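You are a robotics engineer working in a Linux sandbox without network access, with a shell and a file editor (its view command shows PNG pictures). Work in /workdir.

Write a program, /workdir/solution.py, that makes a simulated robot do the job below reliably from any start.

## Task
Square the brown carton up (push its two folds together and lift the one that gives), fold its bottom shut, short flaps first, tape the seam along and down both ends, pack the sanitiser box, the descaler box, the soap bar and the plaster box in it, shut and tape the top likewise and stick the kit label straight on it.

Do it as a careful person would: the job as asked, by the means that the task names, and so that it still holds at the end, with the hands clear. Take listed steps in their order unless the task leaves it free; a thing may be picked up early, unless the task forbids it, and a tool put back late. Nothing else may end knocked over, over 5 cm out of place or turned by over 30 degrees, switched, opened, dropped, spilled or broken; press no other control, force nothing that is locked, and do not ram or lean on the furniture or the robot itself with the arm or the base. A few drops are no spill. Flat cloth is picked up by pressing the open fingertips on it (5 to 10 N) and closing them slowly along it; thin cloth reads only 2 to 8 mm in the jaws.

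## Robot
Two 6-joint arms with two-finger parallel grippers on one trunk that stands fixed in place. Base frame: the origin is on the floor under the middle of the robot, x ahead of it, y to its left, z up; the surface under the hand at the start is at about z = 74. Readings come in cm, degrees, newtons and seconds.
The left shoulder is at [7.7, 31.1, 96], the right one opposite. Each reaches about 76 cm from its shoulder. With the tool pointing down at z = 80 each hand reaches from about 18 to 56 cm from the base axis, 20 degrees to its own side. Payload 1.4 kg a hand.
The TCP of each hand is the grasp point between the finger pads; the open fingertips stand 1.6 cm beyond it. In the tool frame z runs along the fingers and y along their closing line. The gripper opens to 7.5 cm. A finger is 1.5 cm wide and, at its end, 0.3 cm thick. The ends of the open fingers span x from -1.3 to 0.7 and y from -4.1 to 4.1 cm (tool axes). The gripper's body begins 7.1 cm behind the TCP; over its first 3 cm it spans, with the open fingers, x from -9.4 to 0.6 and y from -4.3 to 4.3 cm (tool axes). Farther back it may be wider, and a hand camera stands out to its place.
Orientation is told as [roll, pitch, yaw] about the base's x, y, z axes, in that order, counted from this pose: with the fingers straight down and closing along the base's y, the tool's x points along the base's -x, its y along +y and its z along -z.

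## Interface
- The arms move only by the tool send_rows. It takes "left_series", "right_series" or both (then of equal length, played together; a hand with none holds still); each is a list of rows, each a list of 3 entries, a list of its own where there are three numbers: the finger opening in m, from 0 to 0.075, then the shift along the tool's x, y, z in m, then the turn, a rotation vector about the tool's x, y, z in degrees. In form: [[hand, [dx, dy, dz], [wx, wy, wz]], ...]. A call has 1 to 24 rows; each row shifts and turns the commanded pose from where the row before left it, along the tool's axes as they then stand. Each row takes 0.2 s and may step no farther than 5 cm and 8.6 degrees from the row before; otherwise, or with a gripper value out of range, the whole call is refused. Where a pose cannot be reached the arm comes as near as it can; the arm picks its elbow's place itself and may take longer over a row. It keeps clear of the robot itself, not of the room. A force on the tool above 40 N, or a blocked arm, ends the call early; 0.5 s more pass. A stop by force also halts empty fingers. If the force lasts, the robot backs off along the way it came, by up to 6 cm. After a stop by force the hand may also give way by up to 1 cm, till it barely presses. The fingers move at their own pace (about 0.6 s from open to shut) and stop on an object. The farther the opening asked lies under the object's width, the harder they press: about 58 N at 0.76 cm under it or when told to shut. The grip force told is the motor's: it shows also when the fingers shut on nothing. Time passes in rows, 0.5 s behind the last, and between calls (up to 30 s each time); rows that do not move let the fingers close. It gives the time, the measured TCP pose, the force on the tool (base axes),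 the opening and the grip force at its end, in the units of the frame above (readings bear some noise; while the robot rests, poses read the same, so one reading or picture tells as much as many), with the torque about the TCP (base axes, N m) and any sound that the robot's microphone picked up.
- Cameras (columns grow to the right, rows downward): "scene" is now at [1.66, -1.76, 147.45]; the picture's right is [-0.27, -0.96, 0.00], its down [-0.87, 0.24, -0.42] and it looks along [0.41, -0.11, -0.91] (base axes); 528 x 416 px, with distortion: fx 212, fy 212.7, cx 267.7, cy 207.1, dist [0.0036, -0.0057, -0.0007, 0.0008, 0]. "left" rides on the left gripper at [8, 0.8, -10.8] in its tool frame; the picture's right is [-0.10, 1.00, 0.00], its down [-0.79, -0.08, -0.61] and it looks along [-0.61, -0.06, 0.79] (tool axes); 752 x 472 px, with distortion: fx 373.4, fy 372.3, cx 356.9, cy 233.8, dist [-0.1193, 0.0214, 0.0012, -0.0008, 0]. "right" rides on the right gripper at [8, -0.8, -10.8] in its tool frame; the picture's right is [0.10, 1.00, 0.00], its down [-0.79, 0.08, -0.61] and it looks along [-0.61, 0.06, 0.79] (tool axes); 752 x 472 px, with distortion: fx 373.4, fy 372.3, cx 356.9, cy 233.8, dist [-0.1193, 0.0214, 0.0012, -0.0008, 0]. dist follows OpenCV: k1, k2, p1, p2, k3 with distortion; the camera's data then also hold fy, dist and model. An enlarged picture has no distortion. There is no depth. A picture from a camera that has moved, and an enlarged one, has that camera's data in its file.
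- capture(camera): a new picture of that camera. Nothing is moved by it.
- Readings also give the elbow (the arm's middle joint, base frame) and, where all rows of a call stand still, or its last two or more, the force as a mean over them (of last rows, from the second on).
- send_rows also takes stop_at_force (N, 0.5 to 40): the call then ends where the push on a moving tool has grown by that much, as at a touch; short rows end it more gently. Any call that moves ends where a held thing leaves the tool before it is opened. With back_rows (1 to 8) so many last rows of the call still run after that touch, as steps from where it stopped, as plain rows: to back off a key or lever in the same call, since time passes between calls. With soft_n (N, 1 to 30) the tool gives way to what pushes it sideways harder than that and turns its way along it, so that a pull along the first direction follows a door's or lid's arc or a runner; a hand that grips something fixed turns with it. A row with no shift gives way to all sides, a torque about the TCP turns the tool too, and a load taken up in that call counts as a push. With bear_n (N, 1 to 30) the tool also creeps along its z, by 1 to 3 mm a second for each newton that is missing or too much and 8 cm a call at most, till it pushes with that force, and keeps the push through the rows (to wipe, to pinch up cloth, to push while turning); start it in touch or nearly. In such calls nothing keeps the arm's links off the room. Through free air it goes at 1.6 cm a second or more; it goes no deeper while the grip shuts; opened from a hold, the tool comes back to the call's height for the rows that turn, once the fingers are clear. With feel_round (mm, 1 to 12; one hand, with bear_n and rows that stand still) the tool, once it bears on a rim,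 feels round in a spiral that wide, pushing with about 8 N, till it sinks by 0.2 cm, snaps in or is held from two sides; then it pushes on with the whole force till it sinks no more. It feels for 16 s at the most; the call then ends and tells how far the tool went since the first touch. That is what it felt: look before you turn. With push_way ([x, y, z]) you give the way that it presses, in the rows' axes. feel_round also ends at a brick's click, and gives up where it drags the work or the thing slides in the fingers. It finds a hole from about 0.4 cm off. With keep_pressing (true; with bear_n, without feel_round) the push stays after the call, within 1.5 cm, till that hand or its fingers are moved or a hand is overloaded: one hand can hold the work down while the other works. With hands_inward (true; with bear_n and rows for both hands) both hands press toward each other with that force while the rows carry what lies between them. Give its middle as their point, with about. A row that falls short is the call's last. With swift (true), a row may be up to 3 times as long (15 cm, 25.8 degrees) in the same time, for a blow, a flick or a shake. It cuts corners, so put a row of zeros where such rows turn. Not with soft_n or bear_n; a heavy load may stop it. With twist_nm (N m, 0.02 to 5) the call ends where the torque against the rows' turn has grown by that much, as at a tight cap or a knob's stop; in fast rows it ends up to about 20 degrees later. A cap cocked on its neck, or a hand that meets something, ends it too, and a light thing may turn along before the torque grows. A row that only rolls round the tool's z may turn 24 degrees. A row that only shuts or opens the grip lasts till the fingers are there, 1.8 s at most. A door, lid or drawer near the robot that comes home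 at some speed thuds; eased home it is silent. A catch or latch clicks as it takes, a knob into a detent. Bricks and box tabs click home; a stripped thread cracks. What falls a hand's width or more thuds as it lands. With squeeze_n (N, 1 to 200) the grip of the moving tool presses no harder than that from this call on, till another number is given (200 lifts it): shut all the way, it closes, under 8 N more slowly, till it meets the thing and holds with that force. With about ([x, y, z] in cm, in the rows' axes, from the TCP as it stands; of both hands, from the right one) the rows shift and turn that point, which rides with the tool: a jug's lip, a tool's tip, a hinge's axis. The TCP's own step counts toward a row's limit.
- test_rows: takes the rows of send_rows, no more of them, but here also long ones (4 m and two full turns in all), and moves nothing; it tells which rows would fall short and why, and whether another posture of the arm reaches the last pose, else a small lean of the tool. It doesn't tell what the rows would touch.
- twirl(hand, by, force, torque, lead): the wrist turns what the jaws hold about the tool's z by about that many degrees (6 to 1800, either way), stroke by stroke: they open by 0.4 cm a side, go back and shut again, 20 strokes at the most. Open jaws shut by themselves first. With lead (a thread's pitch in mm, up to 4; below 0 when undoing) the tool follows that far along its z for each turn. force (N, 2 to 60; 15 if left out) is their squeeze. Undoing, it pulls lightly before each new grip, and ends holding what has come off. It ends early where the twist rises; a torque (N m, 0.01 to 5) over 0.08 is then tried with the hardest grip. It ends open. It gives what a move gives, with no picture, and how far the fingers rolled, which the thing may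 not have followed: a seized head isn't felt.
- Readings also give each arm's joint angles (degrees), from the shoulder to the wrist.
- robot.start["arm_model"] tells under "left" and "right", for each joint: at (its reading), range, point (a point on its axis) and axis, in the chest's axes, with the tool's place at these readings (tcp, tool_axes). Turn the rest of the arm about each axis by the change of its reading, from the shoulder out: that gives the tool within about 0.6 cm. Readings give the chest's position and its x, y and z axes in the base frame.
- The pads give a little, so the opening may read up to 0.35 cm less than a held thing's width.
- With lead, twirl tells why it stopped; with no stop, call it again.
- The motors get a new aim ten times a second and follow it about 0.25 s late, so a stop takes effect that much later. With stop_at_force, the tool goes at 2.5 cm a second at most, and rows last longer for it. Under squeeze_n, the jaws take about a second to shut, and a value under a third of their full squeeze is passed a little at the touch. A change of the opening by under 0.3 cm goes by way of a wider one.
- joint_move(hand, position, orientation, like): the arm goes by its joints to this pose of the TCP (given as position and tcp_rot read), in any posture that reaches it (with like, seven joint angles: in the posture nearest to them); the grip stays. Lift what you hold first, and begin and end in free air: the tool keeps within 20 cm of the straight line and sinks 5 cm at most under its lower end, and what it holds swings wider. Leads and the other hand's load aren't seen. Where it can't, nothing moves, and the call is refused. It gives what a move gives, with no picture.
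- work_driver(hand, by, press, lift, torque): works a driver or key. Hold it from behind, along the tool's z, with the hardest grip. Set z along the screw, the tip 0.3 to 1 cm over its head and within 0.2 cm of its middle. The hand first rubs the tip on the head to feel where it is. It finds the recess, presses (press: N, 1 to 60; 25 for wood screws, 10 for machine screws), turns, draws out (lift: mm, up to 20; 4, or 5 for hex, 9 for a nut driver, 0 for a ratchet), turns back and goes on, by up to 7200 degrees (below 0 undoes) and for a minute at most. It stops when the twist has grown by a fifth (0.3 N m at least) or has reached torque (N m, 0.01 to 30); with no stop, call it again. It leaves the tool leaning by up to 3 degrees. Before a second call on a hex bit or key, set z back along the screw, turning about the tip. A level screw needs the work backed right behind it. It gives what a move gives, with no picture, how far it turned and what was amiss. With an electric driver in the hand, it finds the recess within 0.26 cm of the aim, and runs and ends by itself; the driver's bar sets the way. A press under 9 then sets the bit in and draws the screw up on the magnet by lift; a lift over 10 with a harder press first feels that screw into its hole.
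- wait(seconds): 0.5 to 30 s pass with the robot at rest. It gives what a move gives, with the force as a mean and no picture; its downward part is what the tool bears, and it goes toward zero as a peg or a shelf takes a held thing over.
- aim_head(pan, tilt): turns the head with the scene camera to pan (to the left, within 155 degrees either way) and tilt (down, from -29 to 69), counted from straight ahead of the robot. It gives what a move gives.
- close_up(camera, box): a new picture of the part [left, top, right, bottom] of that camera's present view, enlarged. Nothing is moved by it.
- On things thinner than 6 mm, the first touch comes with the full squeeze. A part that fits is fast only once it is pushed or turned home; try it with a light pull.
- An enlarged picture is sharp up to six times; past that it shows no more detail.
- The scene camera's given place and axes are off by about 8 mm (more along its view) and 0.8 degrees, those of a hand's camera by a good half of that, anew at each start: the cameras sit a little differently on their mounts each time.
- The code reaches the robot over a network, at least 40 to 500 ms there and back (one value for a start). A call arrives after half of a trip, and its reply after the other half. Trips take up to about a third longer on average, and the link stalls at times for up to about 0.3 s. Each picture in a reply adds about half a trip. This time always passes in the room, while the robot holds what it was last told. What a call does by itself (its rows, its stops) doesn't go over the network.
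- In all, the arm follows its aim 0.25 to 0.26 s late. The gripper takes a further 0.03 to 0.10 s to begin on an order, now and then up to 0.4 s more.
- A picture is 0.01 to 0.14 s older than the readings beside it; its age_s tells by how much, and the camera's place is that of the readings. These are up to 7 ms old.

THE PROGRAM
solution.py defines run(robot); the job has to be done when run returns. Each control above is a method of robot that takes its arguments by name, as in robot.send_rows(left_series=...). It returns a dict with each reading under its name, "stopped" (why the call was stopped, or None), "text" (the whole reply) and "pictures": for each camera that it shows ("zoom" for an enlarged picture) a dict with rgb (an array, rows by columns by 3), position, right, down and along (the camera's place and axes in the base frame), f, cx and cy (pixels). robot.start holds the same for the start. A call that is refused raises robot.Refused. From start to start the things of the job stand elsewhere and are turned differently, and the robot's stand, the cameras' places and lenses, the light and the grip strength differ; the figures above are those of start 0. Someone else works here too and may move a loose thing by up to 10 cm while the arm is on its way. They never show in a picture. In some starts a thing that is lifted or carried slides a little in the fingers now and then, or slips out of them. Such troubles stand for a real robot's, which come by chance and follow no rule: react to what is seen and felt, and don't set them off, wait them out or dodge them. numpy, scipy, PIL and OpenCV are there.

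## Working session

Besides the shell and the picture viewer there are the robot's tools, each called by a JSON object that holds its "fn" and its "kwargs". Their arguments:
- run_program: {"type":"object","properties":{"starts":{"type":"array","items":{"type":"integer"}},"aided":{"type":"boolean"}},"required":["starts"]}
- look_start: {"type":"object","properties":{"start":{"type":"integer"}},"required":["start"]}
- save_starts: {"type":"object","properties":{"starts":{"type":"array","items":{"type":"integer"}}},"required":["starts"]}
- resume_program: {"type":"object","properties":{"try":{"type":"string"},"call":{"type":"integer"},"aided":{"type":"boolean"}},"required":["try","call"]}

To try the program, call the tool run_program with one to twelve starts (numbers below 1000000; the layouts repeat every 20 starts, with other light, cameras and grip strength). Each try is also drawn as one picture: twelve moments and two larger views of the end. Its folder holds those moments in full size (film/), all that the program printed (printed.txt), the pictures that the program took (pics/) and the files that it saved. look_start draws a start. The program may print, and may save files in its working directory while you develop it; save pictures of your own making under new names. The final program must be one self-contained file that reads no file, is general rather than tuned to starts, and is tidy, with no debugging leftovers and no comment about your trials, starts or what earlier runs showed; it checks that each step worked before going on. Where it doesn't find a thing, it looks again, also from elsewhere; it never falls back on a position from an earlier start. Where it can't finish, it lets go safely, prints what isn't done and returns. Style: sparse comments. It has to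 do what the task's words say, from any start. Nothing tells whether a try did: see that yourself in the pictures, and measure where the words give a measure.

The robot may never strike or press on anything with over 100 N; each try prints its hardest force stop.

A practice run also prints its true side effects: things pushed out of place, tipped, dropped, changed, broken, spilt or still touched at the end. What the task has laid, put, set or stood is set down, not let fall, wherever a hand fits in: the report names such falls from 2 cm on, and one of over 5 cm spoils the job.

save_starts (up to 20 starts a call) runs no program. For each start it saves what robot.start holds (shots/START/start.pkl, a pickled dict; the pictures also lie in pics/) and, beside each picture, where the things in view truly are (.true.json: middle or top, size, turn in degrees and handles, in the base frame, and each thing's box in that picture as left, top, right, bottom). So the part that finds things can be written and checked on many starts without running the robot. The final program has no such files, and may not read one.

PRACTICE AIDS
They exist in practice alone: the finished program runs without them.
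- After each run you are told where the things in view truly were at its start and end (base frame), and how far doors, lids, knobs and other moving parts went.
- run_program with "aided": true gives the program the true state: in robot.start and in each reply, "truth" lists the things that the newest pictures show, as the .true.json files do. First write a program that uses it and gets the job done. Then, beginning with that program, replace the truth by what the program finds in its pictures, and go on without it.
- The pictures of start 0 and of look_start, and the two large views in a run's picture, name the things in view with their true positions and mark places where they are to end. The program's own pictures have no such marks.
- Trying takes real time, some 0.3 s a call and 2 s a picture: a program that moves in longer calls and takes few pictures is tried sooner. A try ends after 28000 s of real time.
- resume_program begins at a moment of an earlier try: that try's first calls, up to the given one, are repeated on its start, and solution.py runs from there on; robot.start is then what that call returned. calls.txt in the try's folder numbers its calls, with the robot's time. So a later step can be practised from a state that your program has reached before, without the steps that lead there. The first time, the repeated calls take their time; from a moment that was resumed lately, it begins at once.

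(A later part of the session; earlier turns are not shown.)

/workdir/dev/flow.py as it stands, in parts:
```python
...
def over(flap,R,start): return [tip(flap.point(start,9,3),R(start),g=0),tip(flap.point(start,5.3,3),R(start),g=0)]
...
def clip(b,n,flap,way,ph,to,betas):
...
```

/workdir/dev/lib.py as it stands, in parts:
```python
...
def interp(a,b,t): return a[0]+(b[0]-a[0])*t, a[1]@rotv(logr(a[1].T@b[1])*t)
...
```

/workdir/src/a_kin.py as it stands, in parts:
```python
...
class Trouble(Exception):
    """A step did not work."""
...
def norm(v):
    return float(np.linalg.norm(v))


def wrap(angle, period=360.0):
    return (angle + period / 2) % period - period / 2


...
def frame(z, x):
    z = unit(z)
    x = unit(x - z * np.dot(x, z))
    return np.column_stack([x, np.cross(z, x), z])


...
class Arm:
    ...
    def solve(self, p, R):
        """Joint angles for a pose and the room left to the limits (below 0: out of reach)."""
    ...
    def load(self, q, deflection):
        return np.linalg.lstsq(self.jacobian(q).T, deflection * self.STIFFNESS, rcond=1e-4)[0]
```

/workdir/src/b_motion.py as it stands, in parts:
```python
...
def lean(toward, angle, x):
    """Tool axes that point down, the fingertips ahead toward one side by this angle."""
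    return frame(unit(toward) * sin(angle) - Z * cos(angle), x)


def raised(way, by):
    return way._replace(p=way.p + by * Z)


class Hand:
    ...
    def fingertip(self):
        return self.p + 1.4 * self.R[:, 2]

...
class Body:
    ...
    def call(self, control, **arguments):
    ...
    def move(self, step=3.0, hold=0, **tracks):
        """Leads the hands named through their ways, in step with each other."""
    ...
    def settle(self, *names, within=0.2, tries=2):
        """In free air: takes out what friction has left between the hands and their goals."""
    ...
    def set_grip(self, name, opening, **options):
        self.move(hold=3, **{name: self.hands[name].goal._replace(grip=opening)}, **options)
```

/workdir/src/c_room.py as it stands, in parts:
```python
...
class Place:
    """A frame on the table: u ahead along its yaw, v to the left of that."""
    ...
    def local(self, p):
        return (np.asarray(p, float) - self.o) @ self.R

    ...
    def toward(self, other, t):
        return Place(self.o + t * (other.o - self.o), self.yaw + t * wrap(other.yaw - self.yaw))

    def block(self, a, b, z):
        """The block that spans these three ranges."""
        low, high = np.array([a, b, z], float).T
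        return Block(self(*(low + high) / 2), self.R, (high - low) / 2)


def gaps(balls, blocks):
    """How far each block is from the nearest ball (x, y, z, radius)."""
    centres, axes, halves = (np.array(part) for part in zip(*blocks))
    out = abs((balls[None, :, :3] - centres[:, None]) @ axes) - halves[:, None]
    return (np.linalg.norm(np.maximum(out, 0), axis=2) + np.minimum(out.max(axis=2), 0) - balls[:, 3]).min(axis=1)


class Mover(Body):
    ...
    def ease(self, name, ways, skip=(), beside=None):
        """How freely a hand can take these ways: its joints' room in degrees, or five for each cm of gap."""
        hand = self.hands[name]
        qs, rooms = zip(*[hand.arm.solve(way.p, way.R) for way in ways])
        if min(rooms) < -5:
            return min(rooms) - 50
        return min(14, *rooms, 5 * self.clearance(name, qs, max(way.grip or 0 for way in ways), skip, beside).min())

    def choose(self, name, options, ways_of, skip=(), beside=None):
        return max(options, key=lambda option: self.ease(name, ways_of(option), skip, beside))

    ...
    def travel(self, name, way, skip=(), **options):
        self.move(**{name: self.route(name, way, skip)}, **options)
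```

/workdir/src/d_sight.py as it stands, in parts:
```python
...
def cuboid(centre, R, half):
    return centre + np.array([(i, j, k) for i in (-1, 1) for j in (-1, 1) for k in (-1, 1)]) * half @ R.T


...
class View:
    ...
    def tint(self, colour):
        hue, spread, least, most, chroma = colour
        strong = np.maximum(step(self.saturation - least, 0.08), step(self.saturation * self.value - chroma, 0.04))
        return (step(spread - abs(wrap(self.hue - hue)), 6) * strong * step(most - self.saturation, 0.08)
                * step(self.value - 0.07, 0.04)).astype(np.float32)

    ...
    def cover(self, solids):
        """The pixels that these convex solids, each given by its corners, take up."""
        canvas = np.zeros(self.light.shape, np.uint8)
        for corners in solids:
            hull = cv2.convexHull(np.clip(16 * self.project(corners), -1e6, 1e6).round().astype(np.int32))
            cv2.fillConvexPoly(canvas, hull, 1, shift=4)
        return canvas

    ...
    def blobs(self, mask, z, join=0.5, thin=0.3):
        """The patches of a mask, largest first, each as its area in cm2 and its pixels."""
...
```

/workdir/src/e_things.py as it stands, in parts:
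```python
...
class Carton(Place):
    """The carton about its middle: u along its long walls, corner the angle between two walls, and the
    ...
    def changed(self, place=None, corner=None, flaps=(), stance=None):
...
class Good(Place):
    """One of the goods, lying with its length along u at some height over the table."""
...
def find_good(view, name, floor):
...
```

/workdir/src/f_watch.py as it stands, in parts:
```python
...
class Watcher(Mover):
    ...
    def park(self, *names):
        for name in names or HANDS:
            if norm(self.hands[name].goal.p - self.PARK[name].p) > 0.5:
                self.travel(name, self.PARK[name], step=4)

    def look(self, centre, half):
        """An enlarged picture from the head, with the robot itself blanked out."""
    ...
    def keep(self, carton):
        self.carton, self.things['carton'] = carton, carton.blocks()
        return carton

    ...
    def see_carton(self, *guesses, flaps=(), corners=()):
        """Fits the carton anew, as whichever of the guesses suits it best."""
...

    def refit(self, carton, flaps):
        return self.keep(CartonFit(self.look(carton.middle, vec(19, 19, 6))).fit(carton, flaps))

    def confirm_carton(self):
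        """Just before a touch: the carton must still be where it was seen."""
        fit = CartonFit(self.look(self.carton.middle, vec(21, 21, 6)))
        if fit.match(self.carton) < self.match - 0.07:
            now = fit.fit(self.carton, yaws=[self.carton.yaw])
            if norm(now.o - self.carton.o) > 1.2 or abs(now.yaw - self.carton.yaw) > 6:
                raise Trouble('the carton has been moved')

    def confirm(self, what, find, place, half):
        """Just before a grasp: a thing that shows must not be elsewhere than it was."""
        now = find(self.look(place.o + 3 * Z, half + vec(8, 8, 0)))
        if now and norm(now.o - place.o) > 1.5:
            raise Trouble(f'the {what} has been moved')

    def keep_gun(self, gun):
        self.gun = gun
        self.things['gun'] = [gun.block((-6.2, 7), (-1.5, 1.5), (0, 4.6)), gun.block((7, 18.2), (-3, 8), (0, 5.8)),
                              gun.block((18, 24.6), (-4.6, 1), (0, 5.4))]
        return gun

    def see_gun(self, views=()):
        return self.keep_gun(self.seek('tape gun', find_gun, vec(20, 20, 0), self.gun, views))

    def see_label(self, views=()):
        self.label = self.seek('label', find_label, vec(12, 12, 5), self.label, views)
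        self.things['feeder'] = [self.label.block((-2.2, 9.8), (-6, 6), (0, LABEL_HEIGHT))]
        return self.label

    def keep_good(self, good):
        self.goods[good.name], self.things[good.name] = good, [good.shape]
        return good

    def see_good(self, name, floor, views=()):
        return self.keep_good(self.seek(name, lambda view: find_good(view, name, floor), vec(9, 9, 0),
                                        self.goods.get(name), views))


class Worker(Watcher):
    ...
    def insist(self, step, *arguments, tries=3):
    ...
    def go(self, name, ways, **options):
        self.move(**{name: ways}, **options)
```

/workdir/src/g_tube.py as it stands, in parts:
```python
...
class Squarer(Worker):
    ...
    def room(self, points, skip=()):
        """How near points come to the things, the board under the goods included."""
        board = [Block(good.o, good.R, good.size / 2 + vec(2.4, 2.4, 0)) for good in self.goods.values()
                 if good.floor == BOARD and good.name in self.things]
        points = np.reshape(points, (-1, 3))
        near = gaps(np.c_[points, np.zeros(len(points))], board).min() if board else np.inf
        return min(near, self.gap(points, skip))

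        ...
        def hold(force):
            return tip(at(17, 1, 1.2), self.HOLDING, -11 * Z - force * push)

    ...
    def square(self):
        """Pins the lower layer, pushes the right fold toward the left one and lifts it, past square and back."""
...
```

```bash
cd /workdir; cat > src/h_flaps.py <<'EOF'


# ---------------------------------------------------------------- flaps

class Flap:
    """A flap at the carton's upper end, about one point of its hinge."""

    def __init__(self, carton, side, shift=0.0):
        self.inward = (carton.u, -carton.v, -carton.u, carton.v)[side]
        half, along, drop = (SHORT, carton.u, 0) if side % 2 else (LONG, carton.v, 0.35)
        self.hinge = carton(0, 0, carton.rim - drop) + shift * along - half * self.inward

    def out(self, angle):
        return self.inward * sin(angle) + Z * cos(angle)

    def normal(self, angle):
        return self.out(angle + 90)

    def point(self, angle, r, gap=0.0):
        return self.hinge + r * self.out(angle) - gap * self.normal(angle)

    def angle(self, fingertip):
        inward, up = (fingertip - self.hinge) @ self.inward, fingertip[2] - self.hinge[2]
        return np.degrees(np.arctan2(inward, up) + np.arcsin(0.5 / max(1, np.hypot(inward, up))))

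    def approach(self, axes, angle):
        return [tip(self.point(angle, r, 3), axes(angle), grip=0) for r in (9, 5.3)]

    def stroke(self, axes, start, end):
        return self.approach(axes, start) + [tip(self.point(a, 5.3), axes(a)) for a in np.linspace(start, end, 5)]

    def retreat(self, axes, angle):
        path = ((90, 5.3, 0.5), (75, 5.3, 1.5), (45, 5.3, 3.5), (20, 8, 3)) if angle >= 90 else ((0, 5.3, 2), (-10, 8, 3))
        return [tip(self.point(*at), axes(at[0])) for at in path]


def leaning(along, azimuth, first, last=None):
    """Tool axes for each angle of a flap, with the lean going from a first to a last one."""
    return lambda angle: lean(Rz(azimuth) @ along, np.interp(angle, (10, 70), (first, last or first)), -along)


def steady(R):
    return lambda angle: R


class Folder(Squarer):
    """Folds the flaps of the standing carton, and moves it or turns it over."""

    SHUT = 77

    def see_standing(self, **options):
        """Sees the carton, and first brings it back if it has left its spot."""
        self.park()
        for _ in range(3):
            carton = self.see_carton(**options)
            if norm(carton.o - self.spot.o) < 3.5 and abs(wrap(carton.yaw - self.spot.yaw)) < 9:
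                return carton
            self.carry()
        raise Trouble('the carton does not stay on its spot')

    def carry(self, over=False):
        """Lifts the carton between two fingertips and sets it on its spot; spinning them turns it over."""
        carton = self.carton
        height = 11 if carton.stance == INVERTED else 6
        rolls = np.linspace(-98, 98, 5) if over else [0]
        places = [carton.toward(self.spot, t) for t in (0.33, 0.67, 1)]
        if over:
            path = ([(carton, 17, roll) for roll in rolls] + [(place, 15, rolls[-1]) for place in places]
                    + [(self.spot, 6, rolls[-1])])
        else:
            path = [(place, height + 1.2, 0) for place in [carton] + places] + [(self.spot, height - 0.3, 0)]

        def way(name, slant, place, z, roll, force=7.5, gap=0.0):
            arm = self.hands[name].arm
            point, inward = place(0, -arm.side * (7.35 + gap), z), arm.side * place.v
            R = frame(inward + slant[0] * place.u - slant[1] * Z, -X)
            for _ in range(4):
                R = R @ Rz(arm.side * (roll - arm.solve(point - 1.4 * R[:, 2], R)[0][5]))
            return tip(point, R, force * inward, 0)
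        first, last = (carton, height, rolls[0]), path[-1]
        slants = {name: self.choose(name, ((0, 0.55), (0.25, 0.5), (0.4, 0.4), (0.5, 0.3), (0.25, 0.9), (0.6, 0.9)),
                                    lambda slant: [way(name, slant, place, z, 0.8 * roll) for place, z, roll in [first] + path],
                                    ('carton', 'arm')) for name in HANDS}

        def both(*stations, **options):
            self.move(**{name: [way(name, slants[name], *station) for station in stations] for name in HANDS}, **options)
        for name in HANDS:
            self.travel(name, way(name, slants[name], carton, height + 4, rolls[0], 0, 6))
        self.confirm_carton()
        both((*first, 0, 3), step=2)
        self.settle(*HANDS)
        both((*first, 0), step=1)
        both(first, step=0.7, hold=2)
        both(path[0], step=1)
        for station in path[1:len(rolls)]:
            both(station, step=2)
        both(*path[len(rolls):], step=1, hold=1)
        both((*last, 0), step=1)
        both((*last, 0, 4), (self.spot, last[1] + 5, last[2], 0, 6.5), step=1.5)
        self.keep(Carton(UPRIGHT, (*self.spot.o[:2], self.spot.yaw, 90, 0, 0, 0, 0)) if over else carton.changed(self.spot))
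        self.park()

    def turn_over(self):
        self.park()
        guesses = [Carton(stance, (*self.carton.values[:3], 90, *[angle] * 4))
                   for stance, angle in ((INVERTED, 90), (UPRIGHT, 0))]
        if self.see_carton(*guesses).stance == INVERTED:
            self.see_standing()
            self.carry(over=True)
            if self.see_carton(self.carton, guesses[0].changed(self.spot)).stance != UPRIGHT:
                raise Trouble('the carton has not turned over')

    @contextlib.contextmanager
    def holding(self, name, side, bent):
        """Holds the carton by one flap, and gives the way that does so against a force."""
        flap, angle = Flap(self.carton, side, 2 if side == PORT else -1), self.carton.flaps[side]
        along, slants = (self.carton.u, (40, 50, 60)) if side == PORT else (self.carton.v, (20, 30, 40, 50))

        def pinch(slant, angle, back=0.0, force=ZERO, grip=None):
            R = frame(along * sin(slant) - flap.out(angle) * cos(slant), -along)
            p = flap.point(angle, 4.6) - back * R[:, 2]
            return Way(p, R, force, np.cross(flap.hinge - p, force), grip)
        slant = self.choose(name, slants, lambda slant: [pinch(slant, angle, 7), pinch(slant, bent)], ('carton', 'arm'))
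        self.travel(name, pinch(slant, angle, 7, grip=4))
        self.confirm_carton()
        self.go(name, pinch(slant, angle), step=2)
        self.settle(name)
        self.set_grip(name, 0, squeeze_n=200)
        self.go(name, pinch(slant, bent, force=-5 * Z), step=1)
        self.refit(self.carton.changed(flaps={side: bent}))
        yield lambda force: pinch(slant, bent, force=force - 5 * Z)
        self.park(OTHER[name])
        self.go(name, pinch(slant, bent))
        self.set_grip(name, 4)
        self.go(name, pinch(slant, bent, 7), step=2)
        self.park(name)

    def press(self, name, flap, axes, angle, end, force, brace, r=5.3):
        """Bends a flap stage by stage, harder where it lags, while the other hand takes up the push."""
        for _ in range(12):
            goal, way = min(angle + 24, end), min(90, angle + 14)
            point = flap.point(goal, np.interp(goal, (90, 130), (r, r - 1)), 0.5)
            self.move(step=0.6, **{name: tip(point, axes(goal), force * flap.normal(way)),
                                   OTHER[name]: brace(force * cos(way))})
            now = flap.angle(self.hands[name].fingertip)
            if now > end - 5 or 136 < now < angle + 1:
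                return
            if now < min(angle + 10, end):
                force += 1.2
            angle = max(now, angle)
        if angle < end - 20:
            raise Trouble('a flap does not give')

    def fold(self, name, flap, options, start, end, hold, force=4.5, seconds=5):
        axes = self.choose(name, options, lambda axes: flap.stroke(axes, start, end), ('carton', 'arm'))
        above, behind = flap.approach(axes, start)
        self.travel(name, above)
        self.go(name, behind, step=2)
        self.settle(name)
        self.go(name, tip(flap.point(start, 5.3, 0.5), axes(start)), step=1)
        self.press(name, flap, axes, start if start < -25 else max(0, start), end, force,
                   lambda push: hold(-push * flap.inward))
        self.call('wait', seconds=seconds)
        self.go(name, flap.retreat(axes, end), step=1.5)

    def splay(self):
        """Bends the near flap outward, to make room for the hand in the carton."""
        ranges = {NEAR: (-90, 10), FAR: (-15, 15)}
        carton = self.see_standing(flaps=ranges)
        if carton.flaps[NEAR] < -55:
            return
        with self.holding(RIGHT, FAR, 0) as hold:
            flap = Flap(self.carton, NEAR)
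            flap.inward = -flap.inward
            self.fold(LEFT, flap, [leaning(-carton.v, 0, angle) for angle in (20, 30, 40)], -carton.flaps[NEAR], 110,
                      lambda force: hold(force / 2 - 4 * Z))
            self.keep(self.carton.changed(flaps={NEAR: -72}))
        if self.see_carton(flaps=ranges).flaps[NEAR] > -55:
            raise Trouble('the near flap has not bent outward')

    def start_near_flap(self):
        """Bends the near flap halfway in; from then on it keeps the walls square."""
        ranges = {NEAR: (-90, 90), PORT: (-50, 10), FAR: (-15, 15)}
        carton = self.see_standing(flaps=ranges)
        angle, u, v = carton.flaps[NEAR], carton.u, carton.v
        if angle > 30:
            return
        with self.holding(RIGHT, FAR, 0) as hold:
            if angle < -25:
                options = [steady(lean(Rz(azimuth) @ u, slant, v)) for slant, azimuth in ((52, -15), (58, -25))]
                self.fold(LEFT, Flap(self.carton, NEAR, 2), options, angle, 30, hold, force=3.5)
                self.keep(self.carton.changed(flaps={NEAR: 0}))
            self.fold(LEFT, Flap(self.carton, NEAR), [leaning(u, -15, 52, 40), leaning(u, -25, 55, 45)], -5, 125, hold)
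            self.keep(self.carton.changed(flaps={NEAR: 70}))
        if self.see_carton(flaps=ranges).flaps[NEAR] < 30:
            raise Trouble('the near flap has not bent inward')

    def shut_short_flaps(self):
        """Bends both short flaps far down into the carton, so that they spring back no more than level."""
        ranges = {NEAR: (55, 100), PORT: (-50, 10), FAR: (-15, 100)}
        carton = self.see_standing(flaps=ranges)
        far, u = carton.flaps[FAR], carton.u
        with self.holding(LEFT, PORT, -30 if carton.stance == INVERTED else -15) as hold:
            self.fold(RIGHT, Flap(self.carton, NEAR), [leaning(u, 15, 15)], 60, 150, hold, seconds=12)
            self.keep(self.carton.changed(flaps={NEAR: 88}))
            if far < self.SHUT:
                options = [leaning(u, azimuth, slant, 24) for slant, azimuth in ((30, 0), (38, 8), (45, 12), (52, 15))]
                self.fold(RIGHT, Flap(self.carton, FAR), options, far - 10, 150, hold, seconds=12)
                self.keep(self.carton.changed(flaps={FAR: 88}))
        if min(self.see_carton(flaps=ranges).flaps[[NEAR, FAR]]) < self.SHUT:
            raise Trouble('a short flap stands too high')

    def bend_long_flap(self, name):
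        """Bends the long flap on this hand's side down, with the other hand against the opposite wall."""
        other, ranges = OTHER[name], {PORT: (-50, 80), STARBOARD: (-20, 80)}
        carton = self.see_standing(flaps=ranges)
        u, v, sides = carton.u, carton.v, {LEFT: PORT, RIGHT: STARBOARD}
        flap, opposite = Flap(carton, sides[name], -2), Flap(carton, sides[other], -2)
        start = carton.flaps[sides[name]] - 10
        if start > 28:
            return
        options = {LEFT: [frame(-k * v + j * u - Z, -u) for k, j in ((0.6, 0.7), (0.7, 1), (0.9, 1.3))],
                   RIGHT: [frame(0.6 * v + 0.25 * u - Z, -X)]}

        def wall(R, force=0.0, gap=0.6, z=-1.2):
            return tip(opposite.point(0, z, gap), R, force * opposite.inward, 0)
        axes = self.choose(name, map(steady, options[name]), lambda axes: flap.stroke(axes, start, 90), ('carton', 'arm'))
        R = self.choose(other, options[other], lambda R: [wall(R, 0, 5, 7), wall(R)], ('carton', 'arm'))
        above, behind = flap.approach(axes, start)
        self.travel(name, above)
        self.travel(other, wall(R, 0, 6, 8))
        self.confirm_carton()
        self.move(step=2, **{name: behind, other: wall(R, 0, 4)})
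        self.settle(*HANDS)
        self.move(step=1, **{name: tip(flap.point(start, 5.3, 0.5), axes(0)), other: wall(R)})
        self.press(name, flap, axes, start + 15, 90, 6.5, lambda push: wall(R, push), r=5.8)
        self.call('wait', seconds=3)
        self.move(step=1.5, **{name: flap.retreat(axes, 90), other: [wall(R, 0, 4)] * 3 + [wall(R, 0, 6, 7)]})
        self.keep(carton.changed(flaps={sides[name]: 52}))
        self.park()
        if self.see_carton(flaps=ranges).flaps[sides[name]] < 38:
            raise Trouble('a long flap has not bent down')
EOF
cat > src/i_tape.py <<'EOF'


# ---------------------------------------------------------------- taping

class Grasp(namedtuple('Grasp', 'p R')):
    """The tool's pose in the axes of the gun that it holds."""

    WEIGHT = 4.5 * Z

    def lying(self, place, z=0.0, load=0, grip=None):
        return Way(place(0, 0, GUN_HEIGHT + z) + place.R @ self.p, place.R @ self.R, load * self.WEIGHT,
                   load * np.cross(7 * place.u, self.WEIGHT), grip)

    def rolling(self, roller, along, pitch, force=ZERO):
        """The way that has the roller at a point, with the gun pitched down ahead by this angle."""
        axes = frame(np.cross(along, Z), along * cos(pitch) - Z * sin(pitch))
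        arm = axes @ (GUN_ROLLER - self.p)
        return Way(roller - arm, axes @ self.R, force + self.WEIGHT,
                   np.cross(arm, force) + np.cross(6 * axes[:, 0], self.WEIGHT))

    def points(self, hand, points):
        """Where points of the gun are, by the hand's readings."""
        return hand.p + (points - self.p) @ self.R @ hand.R.T

    def balls(self):
        balls = np.array([(-3.5, 0, 0, 2), (1, 0, 0, 2), (12.7, 2.6, 0, 5.6), (19, -0.5, 0, 3), (23, -2.5, 0, 2.6)])
        return np.c_[(balls[:, :3] - self.p) @ self.R, balls[:, 3]]


SHIFTING = Grasp(vec(2, 0, -0.7), lean(X, 10, -X))
TAPING = Grasp(vec(4, 0, -0.7), lean(X, 25, X))


class Taper(Folder):
    """Tapes the seam with the gun in the right hand, while the left one holds the long flaps down."""

    STEEP, SHALLOW, PUSH = 70, 44, 5.3

    def __init__(self, robot):
        super().__init__(robot)
        self.home = None

    def gun_ease(self, place, grasp):
        ways = [grasp.lying(place, z, grip=5) for z in (0, 10 if grasp is TAPING else 6)]
        return self.ease(RIGHT, ways, ('table', 'gun', 'arm'))

    def choose_rest(self):
        """A place for the gun from which it can be taken the right way round for taping."""
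        zone = [self.spot.block((-14, 17), (-13, 10), (0, 9))]

        def free(place):
            outline = np.vstack([place.outline((-6.2, 7), (-1.5, 1.5), 3), place.outline((7, 24.6), (-4.6, 8), 3)])
            return min(gaps(np.c_[outline, np.zeros(len(outline))], zone).min(), self.gap(outline, ('gun', 'stand')) - 2,
                       self.inside(place(2, 0)) - 3, 3) - 0.1 * norm(place.o - self.gun.o) - 0.02 * place.yaw
        places = [Place((x, y), yaw) for x in range(26, 51, 3) for y in range(-72, -41, 3) for yaw in range(20, 101, 10)]
        return max(sorted(places, key=free)[-250:], key=lambda place: 3 * free(place) + min(
            10, self.gun_ease(place, SHIFTING), self.gun_ease(place, TAPING)))

    def take_gun(self, grasp, height):
        gun = self.gun
        self.travel(RIGHT, grasp.lying(gun, 8, grip=5))
        self.confirm('tape gun', find_gun, gun, vec(20, 20, 0))
        self.move(right=grasp.lying(gun, 5))
        self.settle(RIGHT)
        self.move(right=grasp.lying(gun), step=1.5)
        self.settle(RIGHT)
        self.set_grip(RIGHT, 0, squeeze_n=200)
        if not 1.7 < self.right.opening < 2.8:
            raise Trouble("the gun's handle is not in the jaws")
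        del self.things['gun']
        self.loads[RIGHT] = grasp.balls()
        self.rescue = lambda: self.put_gun(grasp, gun)
        self.move(right=grasp.lying(gun, height, 1), step=1.5, hold=1)

    def put_gun(self, grasp, place):
        if self.right.opening > 1.2:
            height = np.clip(self.right.goal.p[2] - grasp.lying(place).p[2], 3, 12)
            self.travel(RIGHT, grasp.lying(place, height, 1), ('table',) * int(height < 5), step=2)
            self.move(right=grasp.lying(place, 2, 1), step=1.5)
            self.settle(RIGHT)
            self.move(right=[grasp.lying(place, 0, 1), grasp.lying(place)], step=0.7, hold=1)
            self.set_grip(RIGHT, 5)
            self.move(right=grasp.lying(place, 8))
        self.rescue, self.loads[RIGHT] = None, self.loads[RIGHT][:0]
        self.keep_gun(place)
        self.park(RIGHT)

    def shift_gun(self, place):
        self.take_gun(SHIFTING, 3)
        self.put_gun(SHIFTING, place)
        if norm(self.see_gun().o - place.o) > 2.5 or abs(wrap(self.gun.yaw - place.yaw)) > 12:
            raise Trouble('the gun does not lie where it should')

    def ready_gun(self):
        self.park()
        if self.gun_ease(self.see_gun(), TAPING) < 4:
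            self.home = self.home or self.gun
            self.shift_gun(self.choose_rest())

    def return_gun(self):
        if self.home:
            self.park()
            self.see_gun()
            if norm(self.gun.o - self.home.o) > 2.5 or abs(wrap(self.gun.yaw - self.home.yaw)) > 12:
                self.shift_gun(self.home)

    def hold_flaps(self):
        """Presses both long flaps shut, with one finger on each."""
        carton = self.carton
        way = Rz(-15) @ carton.u

        def fingers(z, force=0.0):
            return tip(carton(-4, 0, carton.top + 0.15 + z), lean(way, 45, -way), -force * Z, 6)
        self.travel(LEFT, fingers(9))
        self.confirm_carton()
        self.move(left=fingers(6))
        self.settle(LEFT)
        self.move(left=[fingers(3, 3), fingers(0, 12), fingers(0, 17)], step=1, hold=2)
        self.keep(carton.changed(flaps=enumerate([90] * 4)))

    def change_hold(self):
        """Takes the left hand out of the gun's way, to the edge of its own flap."""
        carton = self.carton

        def finger(R, z, force=0.0):
            return tip(carton(1, 5, carton.top + z), R, -force * Z, 0)
        R = self.choose(LEFT, [frame(j * carton.u - k * carton.v - Z, -carton.u)
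                               for k, j in ((0.8, 0.5), (1, 0.8), (1.3, 1.1))],
                        lambda R: [finger(R, 0), finger(R, 4)], ('carton', 'arm'))
        p = self.left.goal.p
        self.move(left=[Way(p), Way(p + 2 * Z - carton.u), Way(p + 3 * Z + 6 * carton.v)], step=1.5)
        self.move(left=[finger(R, 3), finger(R, 0), finger(R, 0, 14)], step=1.5)

    def sight_gun(self, grasp):
        return grasp

    def run_tape(self):
        """Rolls a strip up the far wall, along the seam and down the near wall, and cuts it there."""
        carton, grasp, steep, shallow = self.carton, TAPING, self.STEEP, self.SHALLOW
        u = carton.u

        def at(a, z, pitch, force=ZERO):
            return grasp.rolling(carton(a, 0, carton.top + z), u, pitch, force)

        def roll(*ways, step=0.7, hold=0):
            self.move(right=ways, step=step, hold=hold)
            a, _, z = carton.local(grasp.points(self.right, GUN_ROLLER))
            return a, z - carton.top
        self.travel(RIGHT, at(15, 1, steep), step=2, hold=2)
        grasp = self.sight_gun(grasp)
        roll(at(14, -3, steep), at(13, -4.2, steep), step=1.5, hold=2)
        self.settle(RIGHT)
        self.sounds, push = '', self.PUSH
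        far, _ = roll(at(11.65, -4.2, steep), at(11.65, -4.2, steep, -push * u), step=0.4, hold=3)
        far = np.clip(far, 9.5, 14)
        roll(at(far, -4.2, steep, -push * u), step=0.4, hold=3)
        roll(at(far, -2.5, steep, -push * u), step=0.4)
        far = min(far, roll(at(far, -0.5, steep, -push * u), step=0.4)[0])
        a, _ = roll(at(far, 2, steep, -3 * u), step=0.4, hold=1)
        _, z = roll(at(min(a, far - 2.5), 1.3, steep, -6 * Z), step=0.5, hold=1)
        _, z = roll(at(far - 4.5, np.clip(z, -1, 3.5), steep, -6 * Z), step=0.5, hold=1)
        level = np.clip(z, -1, 3.5)
        self.change_hold()
        roll(at(far - 13, level, 55, -6 * Z))
        level = np.clip(roll(at(far - 19, level, shallow, -6 * Z))[1], -1, 3.5)
        if not any(roll(at(a, level, shallow, -5 * Z), hold=1)[1] < level - 0.7 for a in far - np.arange(19.7, 26, 0.7)):
            raise Trouble('the roller has not come to the near edge')
        near = far - 23.3
        roll(at(near, level - 1.3, shallow, 2 * u - 3 * Z), at(near, level - 2.5, shallow, push * u))
        roll(at(near, level - 6, shallow, push * u), step=0.5, hold=2)
        roll(at(near, level - 6, shallow + 10, push * u))
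        roll(at(near - 2, level - 5, shallow + 6), step=1)
        roll(at(near - 3, 5, 60), step=1)

    def tape(self):
        self.ready_gun()
        self.see_standing(flaps={PORT: (30, 90), STARBOARD: (30, 90)})
        gun = self.gun
        self.take_gun(TAPING, 12)
        self.hold_flaps()
        self.run_tape()
        self.move(left=[Way(self.left.goal.p), Way(self.left.goal.p + 6 * Z + 6 * self.carton.v)], step=1.5)
        self.park(LEFT)
        self.put_gun(TAPING, gun)
        self.see_carton()
EOF
cat > src/j_pack.py <<'EOF'


# ---------------------------------------------------------------- packing and labelling

def on_good(good, shift, slant, up=0.0, grip=None):
    return Way(good(shift, 0, good.floor + good.size[2] - 0.2 + up), lean(good.u, slant, -good.u), grip=grip)


class Packer(Taper):
    """Packs the goods two by two, and sticks the label on."""

    SLOTS = {'sanitiser box': (2.2, 1), 'descaler box': (2.6, -1), 'soap bar': (-5.9, -1), 'plaster box': (-6.1, 1)}

    def packing_grasp(self, good):
        """Each box is held at the end that will be nearer to the carton's middle."""
        return (1.5 - good.size[0] / 2, 10) if self.SLOTS[good.name][0] > 0 else (good.size[0] / 2 - 1.7, 6)

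    def good_ease(self, name, good, *grasp):
        return self.ease(name, [on_good(good, *grasp, up, 7) for up in (0, 7)], ('table', 'arm', good.name))

    def ends(self, good):
        return [Good(good.name, good.o, good.yaw + turn, good.floor) for turn in (0, 180)]

    def take_good(self, name, good, *grasp):
        hand = self.hands[name]
        self.travel(name, on_good(good, *grasp, 7, 7))
        self.confirm(good.name, lambda view: find_good(view, good.name, good.floor), good, vec(9, 9, 0))
        self.go(name, on_good(good, *grasp, 3), step=2)
        self.settle(name)
        self.go(name, on_good(good, *grasp), step=1)
        self.settle(name)
        self.set_grip(name, 0, squeeze_n=20)
        self.go(name, on_good(good, *grasp), hold=2)
        if abs(hand.opening - good.size[1] + 0.1) > 0.5:
            raise Trouble(f'the {good.name} is not in the jaws')
        way = on_good(good, *grasp)
        self.loads[name] = np.array([np.r_[(good.middle + a * good.u - way.p) @ way.R, 2.6] for a in (-2, 2)])
        del self.things[good.name]
        self.rescue = lambda: self.put_good(name, good, *grasp)
        self.go(name, on_good(good, *grasp, 7), step=2)

    def put_good(self, name, good, *grasp):
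        if self.hands[name].opening > 3:
            self.travel(name, on_good(good, *grasp, 7))
            self.go(name, on_good(good, *grasp, 2), step=2)
            self.settle(name)
            self.go(name, on_good(good, *grasp, -0.2), step=1, hold=1)
            self.set_grip(name, 7)
            self.go(name, on_good(good, *grasp, 7))
        self.rescue, self.loads[name] = None, self.loads[name][:0]
        self.keep_good(good)
        self.park(name)

    def relay(self, good):
        """The left hand sets a box down where the right one can take it."""
        grasps = [(end, slant) for slant in (0, 10, -10, 20, -20, 30, -30, 40, -40) for end in self.ends(good)]
        good, slant = max(grasps, key=lambda grasp: min(8, self.good_ease(LEFT, grasp[0], 0, grasp[1])))

        def free(place):
            outline = place.outline((-4.5, 4.5), (-4.2, 4.2), 1)
            return min(self.room(outline, (good.name,)), self.inside(outline), 3)

        def worth(place):
            return min(9, 4 * free(place), self.good_ease(LEFT, place, 0, slant), max(
                self.good_ease(RIGHT, end, *self.packing_grasp(end)) for end in self.ends(place)))
        places = [Good(good.name, (x, y), yaw, 0) for x in range(22, 48, 3) for y in range(-10, 12, 3)
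                  for yaw in range(-40, 41, 20)]
        place = max((place for place in places if free(place) > 0), default=None,
                    key=lambda place: worth(place) - 0.05 * norm(place.o - vec(33, 2, TABLE)))
        if place is None:
            raise Trouble('there is no room to hand a box over')
        self.take_good(LEFT, good, 0, slant)
        self.put_good(LEFT, place, 0, slant)
        return self.see_good(good.name, 0)

    def packed(self, name):
        """Whether a box shows in the carton."""
        carton = self.carton
        view = self.look(carton.middle, vec(13, 13, 5))
        mouth = view.cover([cuboid(carton(0, 0, carton.rim), carton.R, vec(9.7, 6.7, 0))])
        return any(area > 6 for area, _ in view.blobs(view.tint(GOODS[name][0]) * mouth, TABLE + 3, 2.6))

    def pack(self, name):
        carton = self.see_standing()
        if name not in self.things and self.packed(name):
            return
        good = self.see_good(name, self.goods[name].floor)
        shift, slant = self.packing_grasp(good)
        if max(self.good_ease(RIGHT, end, shift, slant) for end in self.ends(good)) < 6:
            good = self.relay(good)
        good = max(self.ends(good), key=lambda end: self.good_ease(RIGHT, end, shift, slant))
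        a, row = self.SLOTS[name]
        entry = min(a, -2.5 - shift)

        def inside(a, aside, up):
            box = Good(name, carton(a, 3.1 * row * aside), carton.yaw, 0.8 + 0.4 * aside + up)
            way, tilt = on_good(box, shift, slant), rot((13 if a > 0 else 12) * row * aside * carton.u)
            return Way(box.middle + tilt @ (way.p - box.middle), tilt @ way.R)
        self.take_good(RIGHT, good, shift, slant)
        self.travel(RIGHT, inside(entry, 0, 20))
        self.confirm_carton()
        self.move(right=inside(entry, 0, 17), step=2)
        self.settle(RIGHT)
        self.move(right=[inside(entry, 0, 7), inside(entry, 1, 4.3)], step=1)
        self.settle(RIGHT)
        self.move(right=[inside(entry, 1, 1), inside(a, 1, 1)], step=1, hold=1)
        self.move(right=inside(a, 1, -0.3), step=0.7, hold=1)
        self.rescue, self.loads[RIGHT] = None, self.loads[RIGHT][:0]
        self.set_grip(RIGHT, good.size[1] + 1.2)
        self.move(right=[inside(a, 1, 4.3), inside(entry, 0, 7)], step=1)
        self.move(right=inside(entry, 0, 19), step=2)
        self.park()
        self.see_carton()
        if not self.packed(name):
            raise Trouble(f'the {name} does not show in the carton')

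    def stick_label(self):
        """The left hand lays the label beside the seam, and the right one presses it on."""
        carton = self.see_standing()
        feeder, row = self.see_label(), -3.6

        def pinch(place, a, b, z, pitch, side, grip=None):
            return tip(place(a, b, z), frame(place.u * cos(pitch) - Z * sin(pitch), side * place.v), grip=grip)
        pitch, side = self.choose(LEFT, list(itertools.product((20, 26, 32, 40), (1, -1))), lambda option: [
            pinch(feeder, -9, 0, LABEL_HEIGHT, *option, 3), pinch(feeder, -3.2, 0, LABEL_HEIGHT, *option),
            pinch(carton, -3.2, row, carton.top + 1, option[0] + 8, option[1])], ('feeder', 'carton', 'arm'))
        self.travel(LEFT, pinch(feeder, -9, 0, LABEL_HEIGHT, pitch, side, 3), hold=1)
        self.settle(LEFT)
        self.move(left=pinch(feeder, -3.2, 0, LABEL_HEIGHT, pitch, side), step=1)
        self.settle(LEFT)
        self.set_grip(LEFT, 0, squeeze_n=200)
        self.move(left=[pinch(feeder, a, 0, LABEL_HEIGHT + z, pitch, side)
                        for a, z in ((-3.4, 1), (-4, 2.5), (-5, 4.5), (-7, 7.5))], step=0.7)

        def laying(a, z):
            return pinch(carton, a, row, carton.top + z, pitch + 8, side)

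        def arc(angle):
            return laying(4.5 - 7.7 * cos(angle), 7.7 * sin(angle))
        self.travel(LEFT, laying(-3.2, 8.4))
        self.settle(LEFT)
        self.confirm_carton()
        self.move(left=raised(arc(35), 1.5), step=1.5)
        self.settle(LEFT)
        self.move(left=[arc(angle) for angle in (35, 25, 15, 7)], step=0.5, hold=1)

        def finger(R, a, b, z, force=0.0):
            return tip(carton(a, row + b, carton.top + z), R, -force * Z, 0)

        def dab(a, b):
            self.move(right=[finger(R, a, b, 1.5), finger(R, a, b, 0), finger(R, a, b, 0, 5.5)], step=1, hold=2)

        def lift(by):
            self.move(right=[Way(self.right.goal.p), Way(self.right.goal.p + by * Z)], step=1.5)
        R = self.choose(RIGHT, [frame(k * carton.v + j * carton.u - Z, x) for k in (0.3, 0.6, 1) for j in (-0.3, 0, 0.3)
                                for x in (-carton.u, carton.u, -carton.v)],
                        lambda R: [finger(R, a, 0, z) for a in (3, 0) for z in (0, 4)], ('carton',))
        self.travel(RIGHT, finger(R, 2.5, 0, 4))
        self.settle(RIGHT)
        dab(2.5, 0)
        lift(1.5)
        dab(0, 0)
        self.set_grip(LEFT, 0.8)
        self.move(left=laying(-6, 1.2), step=0.5, hold=1)
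        self.move(left=laying(-12, 5), step=1)
        self.park(LEFT)
        for spot in (-2, 0), (-3.7, 2), (-3.7, -2), (0, -2), (3.7, -2), (3.7, 2), (0, 2):
            lift(1.5)
            dab(*spot)
        lift(5)
        self.park()
        self.see_carton()
EOF
cat > src/k_job.py <<'EOF'


# ---------------------------------------------------------------- the job

def plan(job):
    """The parts of the job in their order, each with its steps."""
    shut = [(job.start_near_flap,), (job.shut_short_flaps,), (job.bend_long_flap, LEFT), (job.bend_long_flap, RIGHT)]
    return ([('find the things', [(job.survey,), (job.choose_spot,)]),
             ('square the carton up', [(job.crack,), (job.square,), (job.stand,)]),
             ('fold the bottom shut', shut), ('tape the bottom', [(job.tape,)]),
             ('turn the carton over', [(job.turn_over,), (job.splay,)])]
            + [(f'pack the {name}', [(job.pack, name)]) for name in GOODS]
            + [('fold the top shut', shut), ('tape the top', [(job.tape,)]),
               ('stick the label on', [(job.stick_label,)]), ('put the tape gun back', [(job.return_gun,)])])


def run(robot):
    job = Packer(robot)
    parts = plan(job)
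    try:
        while parts:
            for step in parts[0][1]:
                job.insist(*step)
            del parts[0]
        print('The carton is packed, taped and labelled.')
    except Trouble as trouble:
        with contextlib.suppress(Trouble):
            job.insist(job.return_gun, tries=1)
            del parts[-1]
        print(f"Stopped: {trouble}. Not done: {', '.join(words for words, _ in parts)}.")
EOF
sed -i 's/    def refit(self, carton, flaps):/    def refit(self, carton, flaps=()):/' src/f_watch.py
python - <<'EOF'
import json
T=json.load(open('/workdir/shots/2/pics/000_scene.true.json'))
for t in T['things']: print({k:v for k,v in t.items() if k!='box'})
EOF
head -5 runs/093_start2/calls.txt | cut -c1-200; tail -2 runs/093_start2/calls.txt | cut -c1-200; ls runs/093_start2 runs/093_start2/pics | head -30; df -h /workdir | tail -1; du -sh runs
```

```text
{'name': 'brown carton', 'centre': [46.9, -7.4, 74.2], 'size': [20.0, 10.1, 0.4], 'yaw': -81.0, 'tilt': 0, 'foot_top_z': [74.0, 74.3]}
{'name': 'sanitiser box', 'centre': [36.3, 16.4, 76.6], 'size': [8.2, 4.6, 3.6], 'yaw': 75.0, 'tilt': 0, 'foot_top_z': [74.8, 78.4]}
{'name': 'brown carton inside', 'top': [42.5, -8.2, 81.3], 'size': [18.8, 12.8], 'yaw': -81.0}
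{'name': 'descaler box', 'centre': [38.9, 28.1, 76.3], 'size': [7.8, 4.4, 3.0], 'yaw': 80.0, 'tilt': 0, 'foot_top_z': [74.8, 77.8]}
{'name': 'soap bar', 'centre': [44.5, 14.5, 76.1], 'size': [7.5, 4.6, 2.6], 'yaw': 75.0, 'tilt': 0, 'foot_top_z': [74.8, 77.4]}
{'name': 'plaster box', 'centre': [47.1, 26.3, 76.2], 'size': [7.0, 4.2, 2.8], 'yaw': 80.0, 'tilt': 0, 'foot_top_z': [74.8, 77.6]}
{'name': 'kit label', 'centre': [57.5, 16.2, 81.5], 'size': [6.0, 9.0, 0.0], 'yaw': -77.0, 'tilt': 0, 'foot_top_z': [81.4, 81.6]}
{'name': 'brown carton left bottom flap', 'centre': [38.2, -5.8, 74.8], 'handles': [[35.9, -8.5, 74.9]], 'moves': 'turns', 'axis': [0.16, -0.99, 0.03], 'pivot': [41.8, -5.2, 74.8], 'now': 0.0, 'shut_open': [90.0, 0.0]}
{'name': 'brown carton front bottom flap', 'centre': [38.4, -8.9, 74.2], 'handles': [[35.1, -6.1, 74.2]], 'moves': 'turns', 'axis': [-0.16, 0.99, 0.0], 'pivot': [41.9, -8.3, 74.2], 'now': 0.0, 'shut_open': [90.0, 0.0]}
{'name': 'brown carton left wall', 'centre': [46.4, -4.5, 74.8], 'moves': 'turns', 'axis': [-0.99, -0.16, 0.0], 'pivot': [47.5, -11.4, 74.9], 'now': 2.0, 'shut_open': [90.0, 0.0]}
{'name': 'brown carton back bottom flap', 'centre': [40.7, -22.7, 75.1], 'handles': [[38.5, -26.3, 75.1]], 'moves': 'turns', 'axis': [0.16, -0.99, 0.0], 'pivot': [44.2, -22.1, 75.1], 'now': 0.0, 'shut_open': [90.0, 0.0]}
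{'name': 'brown carton back wall', 'centre': [49.2, -21.2, 75.1], 'moves': 'turns', 'axis': [-0.99, -0.16, 0.0], 'pivot': [50.8, -31.1, 74.9], 'now': 178.0, 'shut_open': [90.0, 0.0]}
{'name': 'brown carton left top flap', 'centre': [54.5, -3.1, 74.8], 'handles': [[57.2, -2.7, 74.8]], 'moves': 'turns', 'axis': [-0.16, 0.99, -0.03], 'pivot': [51.0, -3.7, 74.8], 'now': 0.0, 'shut_open': [90.0, 0.0]}
{'name': 'stores board', 'centre': [41.7, 21.3, 74.4], 'size': [24.0, 17.0, 0.8], 'yaw': 77.0, 'tilt': 0, 'foot_top_z': [74.0, 74.8]}
{'name': 'brown carton front top flap', 'centre': [55.4, -6.0, 74.2], 'handles': [[58.1, -5.6, 74.2]], 'moves': 'turns', 'axis': [0.16, -0.99, 0.0], 'pivot': [51.9, -6.6, 74.2], 'now': 0.0, 'shut_open': [90.0, 0.0]}
{'name': 'brown carton back top flap', 'centre': [57.7, -19.8, 75.1], 'handles': [[60.4, -19.4, 75.1]], 'moves': 'turns', 'axis': [-0.16, 0.99, 0.0], 'pivot': [54.2, -20.4, 75.1], 'now': 0.0, 'shut_open': [90.0, 0.0]}
1 4.7 s send_rows
2 5.7 s send_rows
3 6.7 s send_rows
4 8.1 s send_rows
5 10.8 s send_rows
612 1228.9 s send_rows
613 1230.9 s send_rows
runs/093_start2:
calls.txt
film
film.png
gun_home.pkl
label3.pkl
log.txt
pics
printed.txt
rec.jsonl
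solution.py
states.pkl

runs/093_start2/pics:
652_scene.json
652_scene.png
653_zoom.json
653_zoom.png
658_zoom.json
658_zoom.png
663_zoom.json
663_zoom.png
675_zoom.json
675_zoom.png
/dev/vda        252G  2.2G   79G   3% /
680M	runs
```

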